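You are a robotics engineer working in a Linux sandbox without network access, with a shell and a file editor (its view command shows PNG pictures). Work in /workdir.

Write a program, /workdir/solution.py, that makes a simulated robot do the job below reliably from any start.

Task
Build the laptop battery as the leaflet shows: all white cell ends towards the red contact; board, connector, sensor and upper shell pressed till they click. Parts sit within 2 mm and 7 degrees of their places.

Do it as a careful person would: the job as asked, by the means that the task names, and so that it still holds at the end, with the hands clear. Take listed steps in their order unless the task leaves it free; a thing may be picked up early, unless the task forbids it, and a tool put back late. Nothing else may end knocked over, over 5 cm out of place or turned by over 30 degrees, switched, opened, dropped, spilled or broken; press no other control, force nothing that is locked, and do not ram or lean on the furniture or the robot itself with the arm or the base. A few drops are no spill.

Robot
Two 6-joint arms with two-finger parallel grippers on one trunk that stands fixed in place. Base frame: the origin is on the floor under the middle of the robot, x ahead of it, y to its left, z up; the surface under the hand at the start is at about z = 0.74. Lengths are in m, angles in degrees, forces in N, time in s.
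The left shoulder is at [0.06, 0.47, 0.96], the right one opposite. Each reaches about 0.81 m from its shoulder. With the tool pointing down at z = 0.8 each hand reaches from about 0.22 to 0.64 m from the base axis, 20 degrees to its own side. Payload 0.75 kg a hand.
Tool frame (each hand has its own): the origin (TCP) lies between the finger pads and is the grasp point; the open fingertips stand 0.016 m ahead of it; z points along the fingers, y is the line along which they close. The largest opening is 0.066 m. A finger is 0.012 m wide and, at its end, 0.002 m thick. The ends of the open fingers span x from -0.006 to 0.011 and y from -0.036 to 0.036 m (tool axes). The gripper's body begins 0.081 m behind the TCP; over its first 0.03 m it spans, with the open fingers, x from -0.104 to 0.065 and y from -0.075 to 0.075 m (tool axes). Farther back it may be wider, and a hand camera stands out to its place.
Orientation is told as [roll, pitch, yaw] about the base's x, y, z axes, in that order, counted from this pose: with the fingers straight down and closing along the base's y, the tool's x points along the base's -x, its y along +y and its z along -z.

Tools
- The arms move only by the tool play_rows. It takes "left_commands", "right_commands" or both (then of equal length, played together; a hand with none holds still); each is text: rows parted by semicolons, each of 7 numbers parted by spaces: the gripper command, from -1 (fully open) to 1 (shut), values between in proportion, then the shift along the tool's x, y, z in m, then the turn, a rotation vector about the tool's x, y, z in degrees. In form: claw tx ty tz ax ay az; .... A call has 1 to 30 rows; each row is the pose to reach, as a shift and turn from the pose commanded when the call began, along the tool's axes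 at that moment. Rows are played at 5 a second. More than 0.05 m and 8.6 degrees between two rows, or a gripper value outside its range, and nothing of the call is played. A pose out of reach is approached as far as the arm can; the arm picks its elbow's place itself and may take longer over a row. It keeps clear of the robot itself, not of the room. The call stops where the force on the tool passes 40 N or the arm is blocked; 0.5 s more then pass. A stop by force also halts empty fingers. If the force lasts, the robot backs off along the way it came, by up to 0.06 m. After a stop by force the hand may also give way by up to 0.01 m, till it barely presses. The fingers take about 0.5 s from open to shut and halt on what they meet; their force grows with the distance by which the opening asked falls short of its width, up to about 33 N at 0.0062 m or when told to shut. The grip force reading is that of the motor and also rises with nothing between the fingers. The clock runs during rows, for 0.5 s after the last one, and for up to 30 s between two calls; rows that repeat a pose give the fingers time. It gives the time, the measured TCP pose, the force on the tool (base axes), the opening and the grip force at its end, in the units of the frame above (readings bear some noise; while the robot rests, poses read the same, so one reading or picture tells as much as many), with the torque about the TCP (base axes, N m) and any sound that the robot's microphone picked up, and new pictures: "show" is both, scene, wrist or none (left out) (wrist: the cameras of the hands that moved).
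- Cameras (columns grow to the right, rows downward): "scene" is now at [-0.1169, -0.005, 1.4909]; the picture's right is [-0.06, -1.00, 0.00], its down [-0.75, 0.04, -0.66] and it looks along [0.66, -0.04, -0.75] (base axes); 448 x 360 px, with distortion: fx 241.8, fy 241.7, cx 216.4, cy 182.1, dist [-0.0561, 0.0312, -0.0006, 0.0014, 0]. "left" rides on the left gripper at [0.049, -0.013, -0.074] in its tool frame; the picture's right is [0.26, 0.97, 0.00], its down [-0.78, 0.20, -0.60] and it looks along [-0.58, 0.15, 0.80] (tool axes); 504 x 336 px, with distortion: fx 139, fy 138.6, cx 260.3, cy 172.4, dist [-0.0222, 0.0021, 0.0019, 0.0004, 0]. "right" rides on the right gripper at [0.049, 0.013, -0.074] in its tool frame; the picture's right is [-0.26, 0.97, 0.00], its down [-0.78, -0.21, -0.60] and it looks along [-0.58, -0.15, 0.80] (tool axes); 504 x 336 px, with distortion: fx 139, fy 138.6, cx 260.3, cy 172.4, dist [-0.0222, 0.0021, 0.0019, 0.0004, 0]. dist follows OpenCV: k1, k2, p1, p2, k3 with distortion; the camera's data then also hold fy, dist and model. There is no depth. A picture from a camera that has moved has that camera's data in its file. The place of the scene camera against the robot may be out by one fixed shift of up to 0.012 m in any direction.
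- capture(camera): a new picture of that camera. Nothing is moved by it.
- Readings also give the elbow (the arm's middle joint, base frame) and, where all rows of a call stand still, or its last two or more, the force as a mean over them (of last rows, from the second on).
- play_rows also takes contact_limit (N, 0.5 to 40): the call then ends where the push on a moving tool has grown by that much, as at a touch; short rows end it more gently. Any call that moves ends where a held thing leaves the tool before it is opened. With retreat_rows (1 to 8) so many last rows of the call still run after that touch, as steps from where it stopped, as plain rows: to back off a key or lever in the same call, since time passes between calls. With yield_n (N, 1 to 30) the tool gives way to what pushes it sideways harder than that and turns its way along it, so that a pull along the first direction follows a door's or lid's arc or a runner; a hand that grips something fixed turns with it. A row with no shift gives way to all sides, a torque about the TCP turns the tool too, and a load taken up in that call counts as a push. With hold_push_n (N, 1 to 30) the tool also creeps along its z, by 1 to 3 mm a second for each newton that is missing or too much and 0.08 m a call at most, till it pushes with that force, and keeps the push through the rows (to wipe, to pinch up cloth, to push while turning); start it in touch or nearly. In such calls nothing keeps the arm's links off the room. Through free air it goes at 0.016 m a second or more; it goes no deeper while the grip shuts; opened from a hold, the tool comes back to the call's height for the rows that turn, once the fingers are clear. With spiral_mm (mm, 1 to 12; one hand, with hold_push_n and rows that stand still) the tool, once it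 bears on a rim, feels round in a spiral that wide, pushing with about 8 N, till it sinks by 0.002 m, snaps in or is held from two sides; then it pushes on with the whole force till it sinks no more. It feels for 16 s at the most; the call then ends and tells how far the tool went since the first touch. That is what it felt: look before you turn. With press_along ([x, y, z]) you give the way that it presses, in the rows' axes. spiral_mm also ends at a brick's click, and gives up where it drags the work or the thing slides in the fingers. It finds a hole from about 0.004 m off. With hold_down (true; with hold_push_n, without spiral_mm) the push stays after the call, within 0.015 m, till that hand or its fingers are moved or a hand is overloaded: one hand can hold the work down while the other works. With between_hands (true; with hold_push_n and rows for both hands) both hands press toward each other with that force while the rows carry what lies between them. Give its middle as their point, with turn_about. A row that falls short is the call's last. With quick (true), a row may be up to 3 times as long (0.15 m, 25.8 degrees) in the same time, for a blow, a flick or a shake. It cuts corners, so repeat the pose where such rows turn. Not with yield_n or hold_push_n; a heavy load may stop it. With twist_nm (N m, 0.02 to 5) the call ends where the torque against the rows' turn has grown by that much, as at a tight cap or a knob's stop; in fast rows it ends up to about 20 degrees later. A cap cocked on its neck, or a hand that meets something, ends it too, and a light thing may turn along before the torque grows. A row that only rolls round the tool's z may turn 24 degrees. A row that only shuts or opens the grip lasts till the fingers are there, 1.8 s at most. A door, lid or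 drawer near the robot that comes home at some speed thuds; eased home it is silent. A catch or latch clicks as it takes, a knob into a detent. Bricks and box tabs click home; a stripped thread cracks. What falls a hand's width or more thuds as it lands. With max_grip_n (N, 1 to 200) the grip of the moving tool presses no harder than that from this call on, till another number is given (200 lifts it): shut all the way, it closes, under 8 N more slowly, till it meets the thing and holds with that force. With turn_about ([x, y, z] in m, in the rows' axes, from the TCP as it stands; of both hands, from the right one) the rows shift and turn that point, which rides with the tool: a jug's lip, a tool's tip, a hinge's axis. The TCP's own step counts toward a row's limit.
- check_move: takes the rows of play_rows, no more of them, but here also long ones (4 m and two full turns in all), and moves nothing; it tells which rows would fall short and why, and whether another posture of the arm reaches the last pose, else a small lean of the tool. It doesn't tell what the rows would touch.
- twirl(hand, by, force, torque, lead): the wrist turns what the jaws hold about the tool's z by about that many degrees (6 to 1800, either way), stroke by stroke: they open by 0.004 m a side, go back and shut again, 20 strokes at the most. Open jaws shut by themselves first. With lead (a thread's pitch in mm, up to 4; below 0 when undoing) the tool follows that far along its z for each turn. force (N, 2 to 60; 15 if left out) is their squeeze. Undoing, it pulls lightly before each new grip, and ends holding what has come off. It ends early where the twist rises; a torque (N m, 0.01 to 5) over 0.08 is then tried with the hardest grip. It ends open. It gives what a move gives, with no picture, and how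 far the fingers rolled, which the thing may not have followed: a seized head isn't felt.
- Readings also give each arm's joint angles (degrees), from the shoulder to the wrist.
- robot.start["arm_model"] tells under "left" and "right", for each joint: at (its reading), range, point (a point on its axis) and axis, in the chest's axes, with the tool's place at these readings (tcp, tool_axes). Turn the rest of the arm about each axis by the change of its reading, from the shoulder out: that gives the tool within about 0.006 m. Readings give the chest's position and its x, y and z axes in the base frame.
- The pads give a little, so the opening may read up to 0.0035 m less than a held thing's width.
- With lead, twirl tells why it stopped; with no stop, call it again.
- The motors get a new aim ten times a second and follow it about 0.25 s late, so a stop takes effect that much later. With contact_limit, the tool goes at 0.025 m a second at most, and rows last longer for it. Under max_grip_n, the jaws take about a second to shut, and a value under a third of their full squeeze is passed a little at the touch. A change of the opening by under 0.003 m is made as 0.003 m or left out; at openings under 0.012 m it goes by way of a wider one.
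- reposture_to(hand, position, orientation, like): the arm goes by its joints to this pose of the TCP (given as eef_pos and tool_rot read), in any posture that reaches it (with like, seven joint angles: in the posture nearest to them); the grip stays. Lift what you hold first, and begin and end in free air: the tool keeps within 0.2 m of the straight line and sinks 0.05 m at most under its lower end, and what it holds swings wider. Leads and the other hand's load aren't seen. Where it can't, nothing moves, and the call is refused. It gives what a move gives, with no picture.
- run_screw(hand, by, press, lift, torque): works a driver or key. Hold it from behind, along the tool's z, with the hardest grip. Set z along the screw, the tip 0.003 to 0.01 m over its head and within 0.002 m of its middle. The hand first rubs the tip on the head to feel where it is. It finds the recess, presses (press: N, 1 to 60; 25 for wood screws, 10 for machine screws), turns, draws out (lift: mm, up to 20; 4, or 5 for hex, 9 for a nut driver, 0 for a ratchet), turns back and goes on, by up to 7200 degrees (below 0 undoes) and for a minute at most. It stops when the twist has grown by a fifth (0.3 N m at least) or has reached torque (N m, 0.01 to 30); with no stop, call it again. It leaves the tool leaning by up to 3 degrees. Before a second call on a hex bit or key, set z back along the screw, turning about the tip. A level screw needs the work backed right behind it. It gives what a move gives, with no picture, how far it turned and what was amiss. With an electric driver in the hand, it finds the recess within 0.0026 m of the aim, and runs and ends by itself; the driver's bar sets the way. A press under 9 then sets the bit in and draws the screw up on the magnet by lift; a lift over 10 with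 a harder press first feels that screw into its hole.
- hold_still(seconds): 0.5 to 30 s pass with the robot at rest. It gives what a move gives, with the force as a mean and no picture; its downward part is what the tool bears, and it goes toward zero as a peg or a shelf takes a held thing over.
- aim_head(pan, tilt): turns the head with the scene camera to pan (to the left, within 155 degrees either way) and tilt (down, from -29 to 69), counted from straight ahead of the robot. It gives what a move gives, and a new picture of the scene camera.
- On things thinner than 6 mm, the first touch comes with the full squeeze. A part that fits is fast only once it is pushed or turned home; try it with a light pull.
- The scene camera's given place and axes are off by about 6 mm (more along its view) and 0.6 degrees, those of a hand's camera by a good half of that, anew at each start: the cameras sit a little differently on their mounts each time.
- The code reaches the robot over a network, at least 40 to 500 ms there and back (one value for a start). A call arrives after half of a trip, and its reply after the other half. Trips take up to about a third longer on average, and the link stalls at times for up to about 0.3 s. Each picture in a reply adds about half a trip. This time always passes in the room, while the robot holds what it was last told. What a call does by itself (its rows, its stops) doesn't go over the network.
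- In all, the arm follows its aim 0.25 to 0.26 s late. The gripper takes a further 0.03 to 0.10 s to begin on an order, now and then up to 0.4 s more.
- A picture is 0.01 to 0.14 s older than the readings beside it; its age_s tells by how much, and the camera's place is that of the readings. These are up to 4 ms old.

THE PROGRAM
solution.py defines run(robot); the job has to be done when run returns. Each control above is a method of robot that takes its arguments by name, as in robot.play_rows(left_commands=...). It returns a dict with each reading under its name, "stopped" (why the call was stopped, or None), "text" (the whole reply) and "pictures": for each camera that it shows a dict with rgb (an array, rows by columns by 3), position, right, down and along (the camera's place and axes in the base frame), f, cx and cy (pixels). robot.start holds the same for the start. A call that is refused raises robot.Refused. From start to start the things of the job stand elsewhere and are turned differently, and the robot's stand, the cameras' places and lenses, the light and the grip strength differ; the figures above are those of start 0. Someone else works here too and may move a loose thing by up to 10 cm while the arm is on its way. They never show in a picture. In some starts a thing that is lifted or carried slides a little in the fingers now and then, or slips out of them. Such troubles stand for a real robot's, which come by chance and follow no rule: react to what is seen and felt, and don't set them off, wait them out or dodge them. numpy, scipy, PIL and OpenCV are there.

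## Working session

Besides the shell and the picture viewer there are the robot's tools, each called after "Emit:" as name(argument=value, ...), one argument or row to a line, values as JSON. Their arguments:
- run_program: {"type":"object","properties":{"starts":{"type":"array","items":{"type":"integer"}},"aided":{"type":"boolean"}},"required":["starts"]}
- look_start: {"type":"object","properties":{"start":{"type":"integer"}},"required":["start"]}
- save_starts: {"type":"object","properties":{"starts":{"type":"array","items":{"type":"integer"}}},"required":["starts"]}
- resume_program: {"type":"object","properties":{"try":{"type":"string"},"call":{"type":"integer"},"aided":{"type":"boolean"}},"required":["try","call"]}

Start 0 reads:
t: 0.0
left_eef_pos: [0.3399, 0.0953, 1.0329]
left_tool_rot: [0.7, 0.4, -0.1]
left_wrist_force: [0.8, -0.5, -0.2]
left_wrist_torque: [0.02, 0.02, 0.02]
left_finger_gap: 0.066
left_finger_force: 0.0
left_joint angles: [53.3, 22.9, 0.0, 63.5, -0.1, 94.5, 53.1]
left_elbow: [0.163, 0.3331, 1.2132]
right_eef_pos: [0.3976, -0.2238, 1.0293]
right_tool_rot: [-0.5, 0.8, 0.2]
right_wrist_force: [-0.5, -0.7, 0.0]
right_wrist_torque: [-0.02, -0.01, 0.02]
right_finger_gap: 0.066
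right_finger_force: 0.0
right_joint angles: [36.1, 12.1, 0.0, 80.1, 0.1, 88.7, 35.8]
right_elbow: [0.158, -0.3989, 1.2409]
chest position: [-0.0001, -0.0001, 0.9599]
chest axes: [[1.0, 0.0, 0.0], [0.0, 1.0, 0.0], [0.0, 0.0, 1.0]]
head pan, tilt: [-3.2, 48.5]
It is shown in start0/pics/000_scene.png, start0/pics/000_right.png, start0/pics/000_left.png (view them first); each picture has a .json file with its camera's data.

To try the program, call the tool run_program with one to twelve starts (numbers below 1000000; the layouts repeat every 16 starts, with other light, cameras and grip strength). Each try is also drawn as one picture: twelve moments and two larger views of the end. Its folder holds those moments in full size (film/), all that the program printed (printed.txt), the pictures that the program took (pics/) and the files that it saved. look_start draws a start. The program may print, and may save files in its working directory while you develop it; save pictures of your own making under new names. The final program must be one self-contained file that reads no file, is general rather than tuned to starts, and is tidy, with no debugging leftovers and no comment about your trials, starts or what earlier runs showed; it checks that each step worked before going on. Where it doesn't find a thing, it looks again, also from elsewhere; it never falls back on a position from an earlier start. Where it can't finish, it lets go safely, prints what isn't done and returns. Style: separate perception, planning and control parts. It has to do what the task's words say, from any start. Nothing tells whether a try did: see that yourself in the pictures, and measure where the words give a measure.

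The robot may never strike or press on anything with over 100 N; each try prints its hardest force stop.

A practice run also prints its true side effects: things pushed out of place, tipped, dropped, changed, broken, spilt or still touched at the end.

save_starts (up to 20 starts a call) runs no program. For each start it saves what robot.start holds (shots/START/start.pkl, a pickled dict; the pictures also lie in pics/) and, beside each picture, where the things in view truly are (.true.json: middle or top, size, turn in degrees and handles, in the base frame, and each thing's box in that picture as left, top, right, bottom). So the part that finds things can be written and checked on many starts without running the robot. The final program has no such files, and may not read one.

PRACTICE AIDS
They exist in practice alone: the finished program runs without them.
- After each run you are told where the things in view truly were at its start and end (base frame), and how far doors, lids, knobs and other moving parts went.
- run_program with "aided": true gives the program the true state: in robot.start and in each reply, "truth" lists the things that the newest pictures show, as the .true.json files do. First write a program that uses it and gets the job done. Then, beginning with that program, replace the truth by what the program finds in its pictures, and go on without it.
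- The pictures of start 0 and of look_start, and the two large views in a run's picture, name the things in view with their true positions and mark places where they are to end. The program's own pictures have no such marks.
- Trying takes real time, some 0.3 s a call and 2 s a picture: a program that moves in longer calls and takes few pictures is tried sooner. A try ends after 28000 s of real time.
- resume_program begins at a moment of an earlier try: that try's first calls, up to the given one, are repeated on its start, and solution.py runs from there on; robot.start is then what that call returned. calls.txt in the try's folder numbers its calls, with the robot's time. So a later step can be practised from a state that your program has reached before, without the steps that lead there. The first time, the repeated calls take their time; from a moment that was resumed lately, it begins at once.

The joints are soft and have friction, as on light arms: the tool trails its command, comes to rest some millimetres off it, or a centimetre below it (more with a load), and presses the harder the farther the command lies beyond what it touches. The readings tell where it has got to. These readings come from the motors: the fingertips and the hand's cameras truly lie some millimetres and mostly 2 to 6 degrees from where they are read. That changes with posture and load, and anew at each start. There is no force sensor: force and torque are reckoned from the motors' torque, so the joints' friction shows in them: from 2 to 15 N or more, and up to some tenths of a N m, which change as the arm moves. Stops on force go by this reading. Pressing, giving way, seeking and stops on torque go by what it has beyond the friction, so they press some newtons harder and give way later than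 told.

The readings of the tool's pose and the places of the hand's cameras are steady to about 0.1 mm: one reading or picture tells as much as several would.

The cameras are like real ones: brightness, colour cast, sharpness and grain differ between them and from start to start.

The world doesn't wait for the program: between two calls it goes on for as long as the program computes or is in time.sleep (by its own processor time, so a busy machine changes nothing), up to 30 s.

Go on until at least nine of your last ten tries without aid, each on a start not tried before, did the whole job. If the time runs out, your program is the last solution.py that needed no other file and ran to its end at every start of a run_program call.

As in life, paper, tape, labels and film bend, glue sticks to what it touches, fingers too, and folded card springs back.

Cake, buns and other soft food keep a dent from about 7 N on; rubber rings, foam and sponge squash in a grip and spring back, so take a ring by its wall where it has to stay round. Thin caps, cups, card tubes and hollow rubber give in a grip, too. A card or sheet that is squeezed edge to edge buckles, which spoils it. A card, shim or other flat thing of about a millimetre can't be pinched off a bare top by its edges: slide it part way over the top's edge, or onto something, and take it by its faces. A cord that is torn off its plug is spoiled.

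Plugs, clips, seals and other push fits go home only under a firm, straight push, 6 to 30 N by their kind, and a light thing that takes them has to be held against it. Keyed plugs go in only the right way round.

```bash
cd /workdir; ls -laR . | head -50; cat start0/pics/*.json; nproc; free -g; python3 -c "import sys, numpy, scipy, cv2, PIL; print(sys.version, numpy.__version__, scipy.__version__, cv2.__version__, PIL.__version__)"
```

```text
.:
total 16
drwxr-xr-x  4 agent agent 4096 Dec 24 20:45 .
drwxr-xr-x 22 root  root  4096 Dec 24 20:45 ..
drwxr-xr-x  2 agent agent 4096 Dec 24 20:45 pics
drwxr-xr-x  3 agent agent 4096 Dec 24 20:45 start0

./pics:
total 8
drwxr-xr-x 2 agent agent 4096 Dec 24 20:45 .
drwxr-xr-x 4 agent agent 4096 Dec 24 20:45 ..

./start0:
total 12
drwxr-xr-x 3 agent agent 4096 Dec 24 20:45 .
drwxr-xr-x 4 agent agent 4096 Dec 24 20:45 ..
drwxr-xr-x 2 agent agent 4096 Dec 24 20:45 pics

./start0/pics:
total 756
drwxr-xr-x 2 agent agent   4096 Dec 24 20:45 .
drwxr-xr-x 3 agent agent   4096 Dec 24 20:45 ..
-rw-r--r-- 1 agent agent    276 Jan  1  1970 000_left.json
-rw-r--r-- 1 agent agent 254603 Jan  1  1970 000_left.png
-rw-r--r-- 1 agent agent    278 Jan  1  1970 000_right.json
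-rw-r--r-- 1 agent agent 240330 Jan  1  1970 000_right.png
-rw-r--r-- 1 agent agent    277 Jan  1  1970 000_scene.json
-rw-r--r-- 1 agent agent 252745 Jan  1  1970 000_scene.png
{"position": [0.2916, 0.0812, 1.1067], "right": [-0.2534, 0.9673, 0.0141], "down": [0.7803, 0.1958, 0.5939], "along": [0.5717, 0.1615, -0.8045], "f": 139.0, "cx": 260.3, "cy": 172.4, "fy": 138.6, "dist": [-0.0222, 0.0021, 0.0019, 0.0004, 0], "model": "radial", "age_s": 0.036}{"position": [0.3494, -0.2107, 1.1037], "right": [0.2525, 0.9675, -0.0118], "down": [0.7842, -0.1975, 0.5883], "along": [0.5669, -0.1578, -0.8086], "f": 139.0, "cx": 260.3, "cy": 172.4, "fy": 138.6, "dist": [-0.0222, 0.0021, 0.0019, 0.0004, 0], "model": "radial", "age_s": 0.03}{"position": [-0.1169, -0.005, 1.4909], "right": [-0.0554, -0.9985, 0.0], "down": [-0.7475, 0.0415, -0.663], "along": [0.662, -0.0368, -0.7486], "f": 241.8, "cx": 216.4, "cy": 182.1, "fy": 241.7, "dist": [-0.0561, 0.0312, -0.0006, 0.0014, 0], "model": "radial", "age_s": 0.024}2
               total        used        free      shared  buff/cache   available
Mem:               3           0           3           0           0           3
Swap:              0           0           0
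3.13.15 (main, Aug  5 2026, 12:25:43) [GCC 15.3.0] 2.3.5 1.16.1 4.12.0 12.3.0
```

View /workdir/start0/pics/000_scene.png

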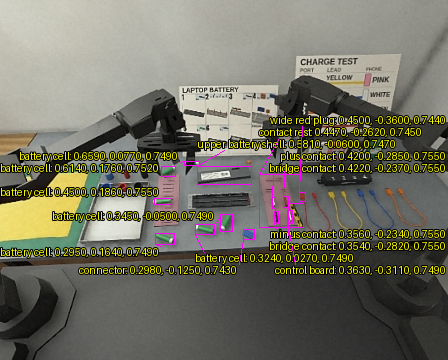

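View /workdir/start0/pics/000_left.png

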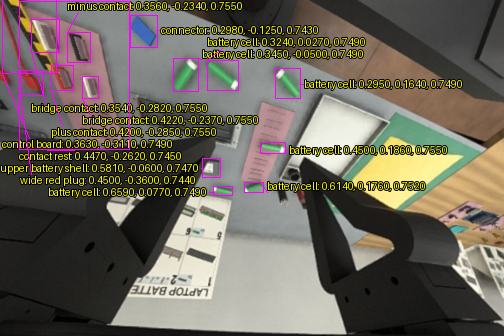

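View /workdir/start0/pics/000_right.png

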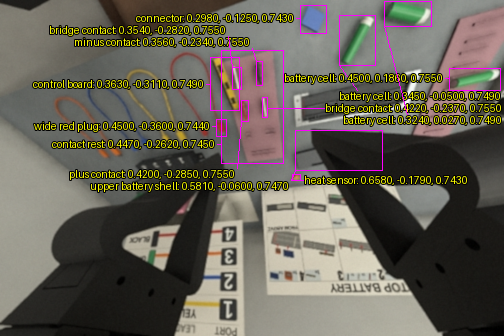

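Emit:
save_starts(
  starts=[0,1,2,3,4,5,6,7,8,9,10,11,12,13,14,15],
)

```text
shots/0: start.pkl, pics/000_scene.true.json, pics/000_right.true.json, pics/000_left.true.json
shots/1: start.pkl, pics/000_scene.true.json, pics/000_right.true.json, pics/000_left.true.json
shots/2: start.pkl, pics/000_scene.true.json, pics/000_right.true.json, pics/000_left.true.json
shots/3: start.pkl, pics/000_scene.true.json, pics/000_right.true.json, pics/000_left.true.json
shots/4: start.pkl, pics/000_scene.true.json, pics/000_right.true.json, pics/000_left.true.json
shots/5: start.pkl, pics/000_scene.true.json, pics/000_right.true.json, pics/000_left.true.json
shots/6: start.pkl, pics/000_scene.true.json, pics/000_right.true.json, pics/000_left.true.json
shots/7: start.pkl, pics/000_scene.true.json, pics/000_right.true.json, pics/000_left.true.json
shots/8: start.pkl, pics/000_scene.true.json, pics/000_right.true.json, pics/000_left.true.json
shots/9: start.pkl, pics/000_scene.true.json, pics/000_right.true.json, pics/000_left.true.json
shots/10: start.pkl, pics/000_scene.true.json, pics/000_right.true.json, pics/000_left.true.json
shots/11: start.pkl, pics/000_scene.true.json, pics/000_right.true.json, pics/000_left.true.json
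shots/12: start.pkl, pics/000_scene.true.json, pics/000_right.true.json, pics/000_left.true.json
shots/13: start.pkl, pics/000_scene.true.json, pics/000_right.true.json, pics/000_left.true.json
shots/14: start.pkl, pics/000_scene.true.json, pics/000_right.true.json, pics/000_left.true.json
shots/15: start.pkl, pics/000_scene.true.json, pics/000_right.true.json, pics/000_left.true.json
```

Emit:
look_start(
  start=1,
)

```text
t: 0.0
left_eef_pos: [0.3584, 0.2146, 1.0656]
left_tool_rot: [0.5, 0.7, -0.1]
left_wrist_force: [-0.7, 0.7, 0.1]
left_wrist_torque: [0.01, 0.02, 0.03]
left_finger_gap: 0.0659
left_finger_force: 0.1
left_joint angles: [40.5, 7.1, 0.0, 80.0, 0.0, 93.7, 40.4]
left_elbow: [0.133, 0.4071, 1.2499]
right_eef_pos: [0.3285, -0.1275, 0.9881]
right_tool_rot: [-0.8, 0.5, 0.2]
right_wrist_force: [0.7, -0.6, -0.1]
right_wrist_torque: [0.02, -0.02, 0.0]
right_finger_gap: 0.0659
right_finger_force: 0.1
right_joint angles: [51.9, 16.4, 0.0, 82.0, 0.0, 82.6, 51.7]
right_elbow: [0.147, -0.3591, 1.231]
chest position: [-0.0, 0.0, 0.96]
chest axes: [[1.0, 0.0, 0.0], [0.0, 1.0, 0.0], [0.0, 0.0, 1.0]]
head pan, tilt: [-5.0, 53.2]
pictures: runs/002_start1/pics/000_scene.png, runs/002_start1/pics/000_right.png, runs/002_start1/pics/000_left.png
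```

```bash
cd /workdir; ls shots/0 shots/0/pics runs/*; cat shots/0/pics/000_scene.true.json; echo; python3 -c "
import pickle
d=pickle.load(open('shots/0/start.pkl','rb'))
for k,v in d.items():
    if k=='pictures':
        for c,p in v.items(): print(c,{a:(b if a!='rgb' else b.shape) for a,b in p.items()})
    else: print(k,':',v)
"
```

```text
runs/002_start1:
pics

shots/0:
pics
start.pkl

shots/0/pics:
000_left.json
000_left.png
000_left.true.json
000_right.json
000_right.png
000_right.true.json
000_scene.json
000_scene.png
000_scene.true.json
{"time_s": 0.0, "things": [{"name": "minus contact", "centre": [0.356, -0.234, 0.755], "size": [0.004, 0.04, 0.018], "yaw": -92.0, "tilt": 0, "foot_top_z": [0.746, 0.764], "box": [274, 211, 278, 223]}, {"name": "bridge contact", "centre": [0.354, -0.282, 0.755], "size": [0.004, 0.04, 0.018], "yaw": -92.0, "tilt": 0, "foot_top_z": [0.746, 0.764], "box": [287, 210, 292, 223]}, {"name": "bridge contact", "centre": [0.422, -0.237, 0.755], "size": [0.004, 0.04, 0.018], "yaw": -92.0, "tilt": 0, "foot_top_z": [0.746, 0.764], "box": [272, 197, 275, 208]}, {"name": "plus contact", "centre": [0.42, -0.285, 0.755], "size": [0.004, 0.04, 0.018], "yaw": -92.0, "tilt": 0, "foot_top_z": [0.746, 0.764], "box": [283, 196, 288, 207]}, {"name": "battery cell", "centre": [0.295, 0.164, 0.749], "size": [0.065, 0.018, 0.018], "yaw": -115.0, "tilt": 0, "foot_top_z": [0.74, 0.758], "box": [155, 233, 174, 244]}, {"name": "battery cell", "centre": [0.345, -0.05, 0.749], "size": [0.065, 0.018, 0.018], "yaw": 151.0, "tilt": 0, "foot_top_z": [0.74, 0.758], "box": [220, 214, 232, 231]}, {"name": "battery cell", "centre": [0.45, 0.186, 0.755], "size": [0.065, 0.018, 0.018], "yaw": 93.0, "tilt": 0, "foot_top_z": [0.746, 0.764], "box": [154, 198, 171, 204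]}, {"name": "battery cell", "centre": [0.659, 0.077, 0.749], "size": [0.065, 0.018, 0.018], "yaw": -94.0, "tilt": 0, "foot_top_z": [0.74, 0.758], "box": [184, 161, 199, 165]}, {"name": "battery cell", "centre": [0.324, 0.027, 0.749], "size": [0.065, 0.018, 0.018], "yaw": 70.0, "tilt": 0, "foot_top_z": [0.74, 0.758], "box": [195, 224, 214, 234]}, {"name": "battery cell", "centre": [0.614, 0.176, 0.752], "size": [0.065, 0.018, 0.018], "yaw": -45.0, "tilt": 9, "foot_top_z": [0.739, 0.766], "box": [161, 166, 175, 176]}, {"name": "control board", "centre": [0.363, -0.311, 0.749], "size": [0.1, 0.006, 0.018], "yaw": -174.0, "tilt": 93, "foot_top_z": [0.745, 0.753], "box": [288, 203, 303, 227]}, {"name": "connector", "centre": [0.298, -0.125, 0.743], "size": [0.034, 0.006, 0.024], "yaw": -122.0, "tilt": 90, "foot_top_z": [0.74, 0.746], "box": [243, 229, 254, 239]}, {"name": "heat sensor", "centre": [0.658, -0.179, 0.743], "size": [0.016, 0.006, 0.018], "yaw": 39.0, "tilt": 90, "foot_top_z": [0.74, 0.746]}, {"name": "upper battery shell", "centre": [0.581, -0.06, 0.747], "size": [0.224, 0.056, 0.015], "yaw": -84.0, "tilt": 0, "foot_top_z": [0.74, 0.754], "box": [197, 166, 251, 184]}, {"name": "contact rest", "centre": [0.447, -0.262, 0.745], "size": [0.11, 0.25, 0.011], "yaw": -92.0, "tilt": 0, "foot_top_z": [0.74, 0.751], "box": [259, 174, 299, 227]}, {"name": "wide red plug", "centre": [0.45, -0.36, 0.744], "size": [0.017, 0.009, 0.043], "yaw": -90.0, "tilt": 90, "foot_top_z": [0.74, 0.749], "box": [299, 192, 305, 201]}]}
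stopped : None
text : t: 0.0
left_eef_pos: [0.3399, 0.0953, 1.0329]
left_tool_rot: [0.7, 0.4, -0.1]
left_wrist_force: [0.8, -0.5, -0.2]
left_wrist_torque: [0.02, 0.02, 0.02]
left_finger_gap: 0.066
left_finger_force: 0.0
left_joint angles: [53.3, 22.9, 0.0, 63.5, -0.1, 94.5, 53.1]
left_elbow: [0.163, 0.3331, 1.2132]
right_eef_pos: [0.3976, -0.2238, 1.0293]
right_tool_rot: [-0.5, 0.8, 0.2]
right_wrist_force: [-0.5, -0.7, 0.0]
right_wrist_torque: [-0.02, -0.01, 0.02]
right_finger_gap: 0.066
right_finger_force: 0.0
right_joint angles: [36.1, 12.1, 0.0, 80.1, 0.1, 88.7, 35.8]
right_elbow: [0.158, -0.3989, 1.2409]
chest position: [-0.0001, -0.0001, 0.9599]
chest axes: [[1.0, 0.0, 0.0], [0.0, 1.0, 0.0], [0.0, 0.0, 1.0]]
head pan, tilt: [-3.2, 48.5]
t : 0.0
left_eef_pos : [0.3399, 0.0953, 1.0329]
left_tool_rot : [0.7, 0.4, -0.1]
left_wrist_force : [0.8, -0.5, -0.2]
left_wrist_torque : [0.02, 0.02, 0.02]
left_finger_gap : 0.066
left_finger_force : 0.0
left_joint angles : [53.3, 22.9, 0.0, 63.5, -0.1, 94.5, 53.1]
left_elbow : [0.163, 0.3331, 1.2132]
right_eef_pos : [0.3976, -0.2238, 1.0293]
right_tool_rot : [-0.5, 0.8, 0.2]
right_wrist_force : [-0.5, -0.7, 0.0]
right_wrist_torque : [-0.02, -0.01, 0.02]
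right_finger_gap : 0.066
right_finger_force : 0.0
right_joint angles : [36.1, 12.1, 0.0, 80.1, 0.1, 88.7, 35.8]
right_elbow : [0.158, -0.3989, 1.2409]
chest position : [-0.0001, -0.0001, 0.9599]
chest axes : [[1.0, 0.0, 0.0], [0.0, 1.0, 0.0], [0.0, 0.0, 1.0]]
head pan, tilt : [-3.2, 48.5]
scene {'position': array([-0.1169, -0.005 ,  1.4909]), 'right': array([-0.0554, -0.9985,  0.    ]), 'down': array([-0.7475,  0.0415, -0.663 ]), 'along': array([ 0.662 , -0.0368, -0.7486]), 'f': 241.8, 'cx': 216.4, 'cy': 182.1, 'fy': 241.7, 'dist': array([-0.0561,  0.0312, -0.0006,  0.0014,  0.    ]), 'model': 'radial', 'age_s': 0.024, 'rgb': (360, 448, 3)}
right {'position': array([ 0.3494, -0.2107,  1.1037]), 'right': array([ 0.2525,  0.9675, -0.0118]), 'down': array([ 0.7842, -0.1975,  0.5883]), 'along': array([ 0.5669, -0.1578, -0.8086]), 'f': 139.0, 'cx': 260.3, 'cy': 172.4, 'fy': 138.6, 'dist': array([-0.0222,  0.0021,  0.0019,  0.0004,  0.    ]), 'model': 'radial', 'age_s': 0.03, 'rgb': (336, 504, 3)}
left {'position': array([0.2916, 0.0812, 1.1067]), 'right': array([-0.2534,  0.9673,  0.0141]), 'down': array([0.7803, 0.1958, 0.5939]), 'along': array([ 0.5717,  0.1615, -0.8045]), 'f': 139.0, 'cx': 260.3, 'cy': 172.4, 'fy': 138.6, 'dist': array([-0.0222,  0.0021,  0.0019,  0.0004,  0.    ]), 'model': 'radial', 'age_s': 0.036, 'rgb': (336, 504, 3)}
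arm_model : {'left': {'at': [53.27, 22.86, 0.0, 63.48, -0.06, 94.53, 53.07], 'range': [[-175.0, 175.0], [-104.0, 70.0], [0.0, 0.0], [2.0, 178.0], [-175.0, 175.0], [-105.0, 126.0], [-175.0, 175.0]], 'point': [[0.06, 0.47, -0.048], [0.06, 0.47, 0.0], [0.06, 0.47, 0.0], [0.1625, 0.3326, 0.2533], [0.2819, 0.1726, 0.2661], [0.3415, 0.0927, 0.2724], [0.3407, 0.094, 0.1677]], 'axis': [[0.0, 0.0, -1.0], [0.8015, 0.598, 0.0], [0.0, 0.0, 0.0], [0.8015, 0.598, 0.0], [-0.5968, 0.7999, -0.0638], [0.8015, 0.5981, 0.001], [0.0083, -0.0127, 0.9999]], 'slides': [False, False, False, False, False, False, False], 'tcp': [0.34, 0.0952, 0.0727], 'tool_axes': [[-1.0, 0.0026, 0.0075], [0.0027, 0.9999, 0.0127], [-0.0075, 0.0127, -0.9999]]}, 'right': {'at': [36.08, 12.15, 0.0, 80.11, 0.07, 88.7, 35.83], 'range': [[-175.0, 175.0], [-104.0, 70.0], [0.0, 0.0], [2.0, 178.0], [-175.0, 175.0], [-105.0, 126.0], [-175.0, 175.0]], 'point': [[0.06, -0.47, -0.0481], [0.06, -0.47, 0.0], [0.06, -0.47, 0.0], [0.1581, -0.3985, 0.2808], [0.3196, -0.2809, 0.2729], [0.4004, -0.222, 0.269], [0.3989, -0.2229, 0.1642]], 'axis': [[0.0, 0.0, 1.0], [-0.5889, 0.8082, 0.0], [0.0, 0.0, 0.0], [-0.5889, 0.8082, 0.0], [0.8076, 0.5884, -0.0393], [-0.5888, 0.8083, 0.0013], [-0.0142, -0.0087, -0.9999]], 'slides': [False, False, False, False, False, False, False], 'tcp': [0.3976, -0.2238, 0.0692], 'tool_axes': [[-0.9999, -0.0034, 0.0134], [-0.0035, 1.0, -0.0087], [-0.0134, -0.0087, -0.9999]]}}
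```

```bash
cd /workdir; mkdir -p v; python3 -c "
import cv2
im=cv2.imread('shots/0/pics/000_scene.png')
c=im[70:270,130:350]
cv2.imwrite('v/a.png',cv2.resize(c,None,fx=6,fy=6,interpolation=cv2.INTER_CUBIC))
im=cv2.imread('shots/0/pics/000_right.png')
cv2.imwrite('v/b.png',cv2.resize(im[::-1,::-1],None,fx=3,fy=3,interpolation=cv2.INTER_CUBIC))
"
```

```text
(no output)
```

View /workdir/v/a.png

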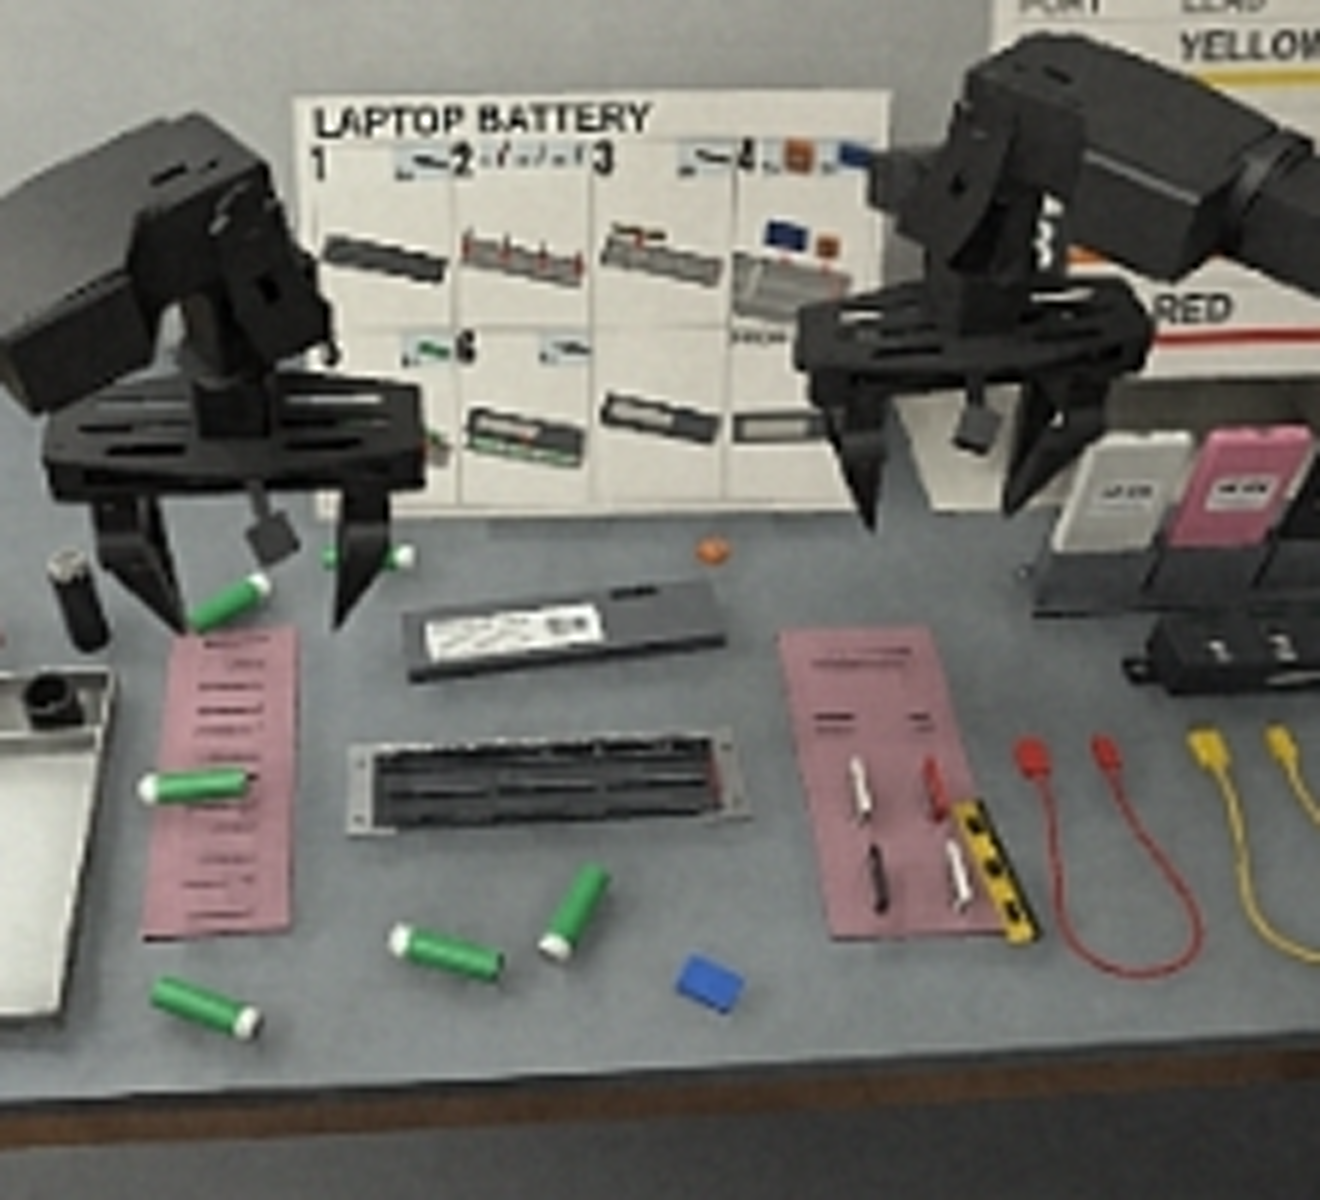

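View /workdir/v/b.png

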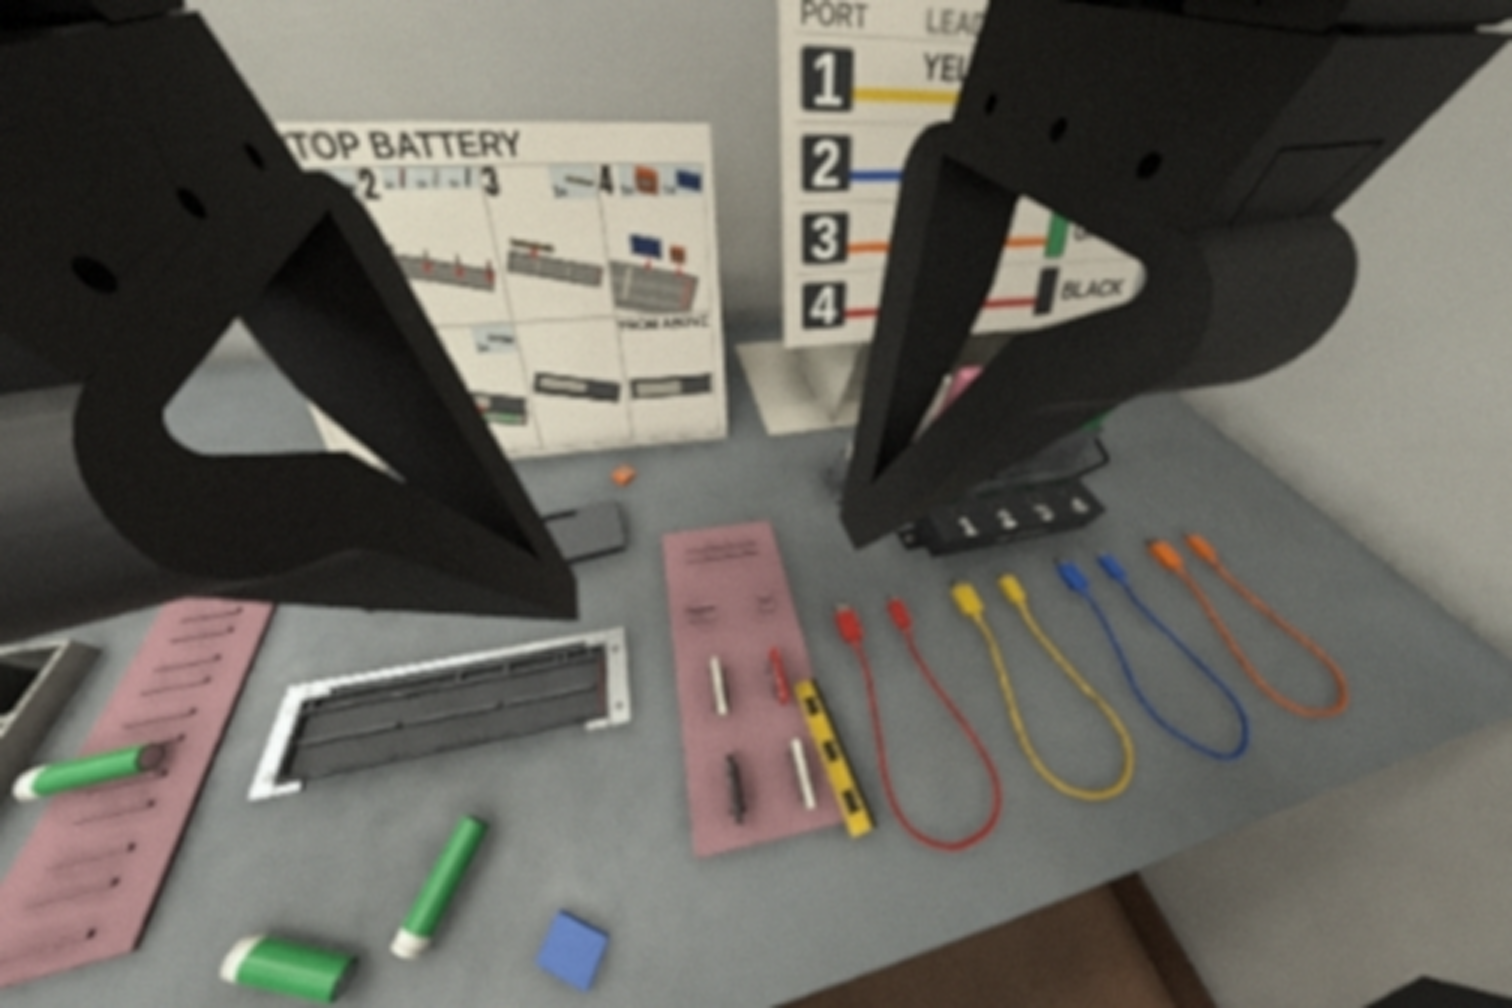

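```bash
cd /workdir; python3 -c "
import cv2, numpy as np
for k in range(4):
    ims=[]
    for s in range(4*k,4*k+4):
        im=cv2.imread(f'shots/{s}/pics/000_scene.png')[40:290,60:400]
        im=cv2.resize(im,None,fx=2.6,fy=2.6,interpolation=cv2.INTER_CUBIC)
        cv2.putText(im,str(s),(10,30),0,1,(0,0,255),2)
        ims.append(im)
    cv2.imwrite(f'v/m{k}.png',np.vstack([np.hstack(ims[:2]),np.hstack(ims[2:])]))
"
python3 - <<'E'
import json
for s in range(16):
    T={}
    for c in ['scene','left','right']:
        for t in json.load(open(f'/workdir/shots/{s}/pics/000_{c}.true.json'))['things']:
            T[(t['name'],tuple(t['centre']))]=t
    print('---',s)
    for k in sorted(T):
        t=T[k]; print('  ',t['name'],t['centre'],t['yaw'],t['tilt'],t['size'] if s<1 or t['name'] not in ('battery cell','bridge contact','plus contact','minus contact','control board','connector','heat sensor','upper battery shell') else '', {a:b for a,b in t.items() if a not in('name','centre','yaw','tilt','size','box','foot_top_z')} or '')
E
```

```text
--- 0
   battery cell [0.295, 0.164, 0.749] -115.0 0 [0.065, 0.018, 0.018] 
   battery cell [0.324, 0.027, 0.749] 70.0 0 [0.065, 0.018, 0.018] 
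   battery cell [0.345, -0.05, 0.749] 151.0 0 [0.065, 0.018, 0.018] 
   battery cell [0.45, 0.186, 0.755] 93.0 0 [0.065, 0.018, 0.018] 
   battery cell [0.614, 0.176, 0.752] -45.0 9 [0.065, 0.018, 0.018] 
   battery cell [0.659, 0.077, 0.749] -94.0 0 [0.065, 0.018, 0.018] 
   bridge contact [0.354, -0.282, 0.755] -92.0 0 [0.004, 0.04, 0.018] 
   bridge contact [0.422, -0.237, 0.755] -92.0 0 [0.004, 0.04, 0.018] 
   connector [0.298, -0.125, 0.743] -122.0 90 [0.034, 0.006, 0.024] 
   contact rest [0.447, -0.262, 0.745] -92.0 0 [0.11, 0.25, 0.011] 
   control board [0.363, -0.311, 0.749] -174.0 93 [0.1, 0.006, 0.018] 
   heat sensor [0.658, -0.179, 0.743] 39.0 90 [0.016, 0.006, 0.018] 
   minus contact [0.356, -0.234, 0.755] -92.0 0 [0.004, 0.04, 0.018] 
   plus contact [0.42, -0.285, 0.755] -92.0 0 [0.004, 0.04, 0.018] 
   upper battery shell [0.581, -0.06, 0.747] -84.0 0 [0.224, 0.056, 0.015] 
   wide red plug [0.45, -0.36, 0.744] -90.0 90 [0.017, 0.009, 0.043] 
--- 1
   battery cell [0.28, 0.186, 0.749] -87.0 0  
   battery cell [0.3, 0.281, 0.749] 85.0 0  
   battery cell [0.342, 0.123, 0.749] 15.0 0  
   battery cell [0.348, 0.262, 0.755] -88.0 0  
   battery cell [0.362, 0.009, 0.749] -24.0 0  
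   battery cell [0.652, 0.174, 0.749] -104.0 0  
   bridge contact [0.378, -0.162, 0.755] -97.0 0  
   bridge contact [0.449, -0.122, 0.755] -97.0 0  
   connector [0.3, -0.188, 0.743] -46.0 90  
   contact rest [0.472, -0.148, 0.745] -97.0 0 [0.11, 0.25, 0.011] 
   control board [0.592, -0.121, 0.749] -30.0 93  
   heat sensor [0.283, 0.004, 0.743] -120.0 90  
   minus contact [0.383, -0.114, 0.755] -97.0 0  
   plus contact [0.443, -0.169, 0.755] -97.0 0  Traceback (most recent call last):
  File "<stdin>", line 9, in <module>
KeyError: 'yaw'
```

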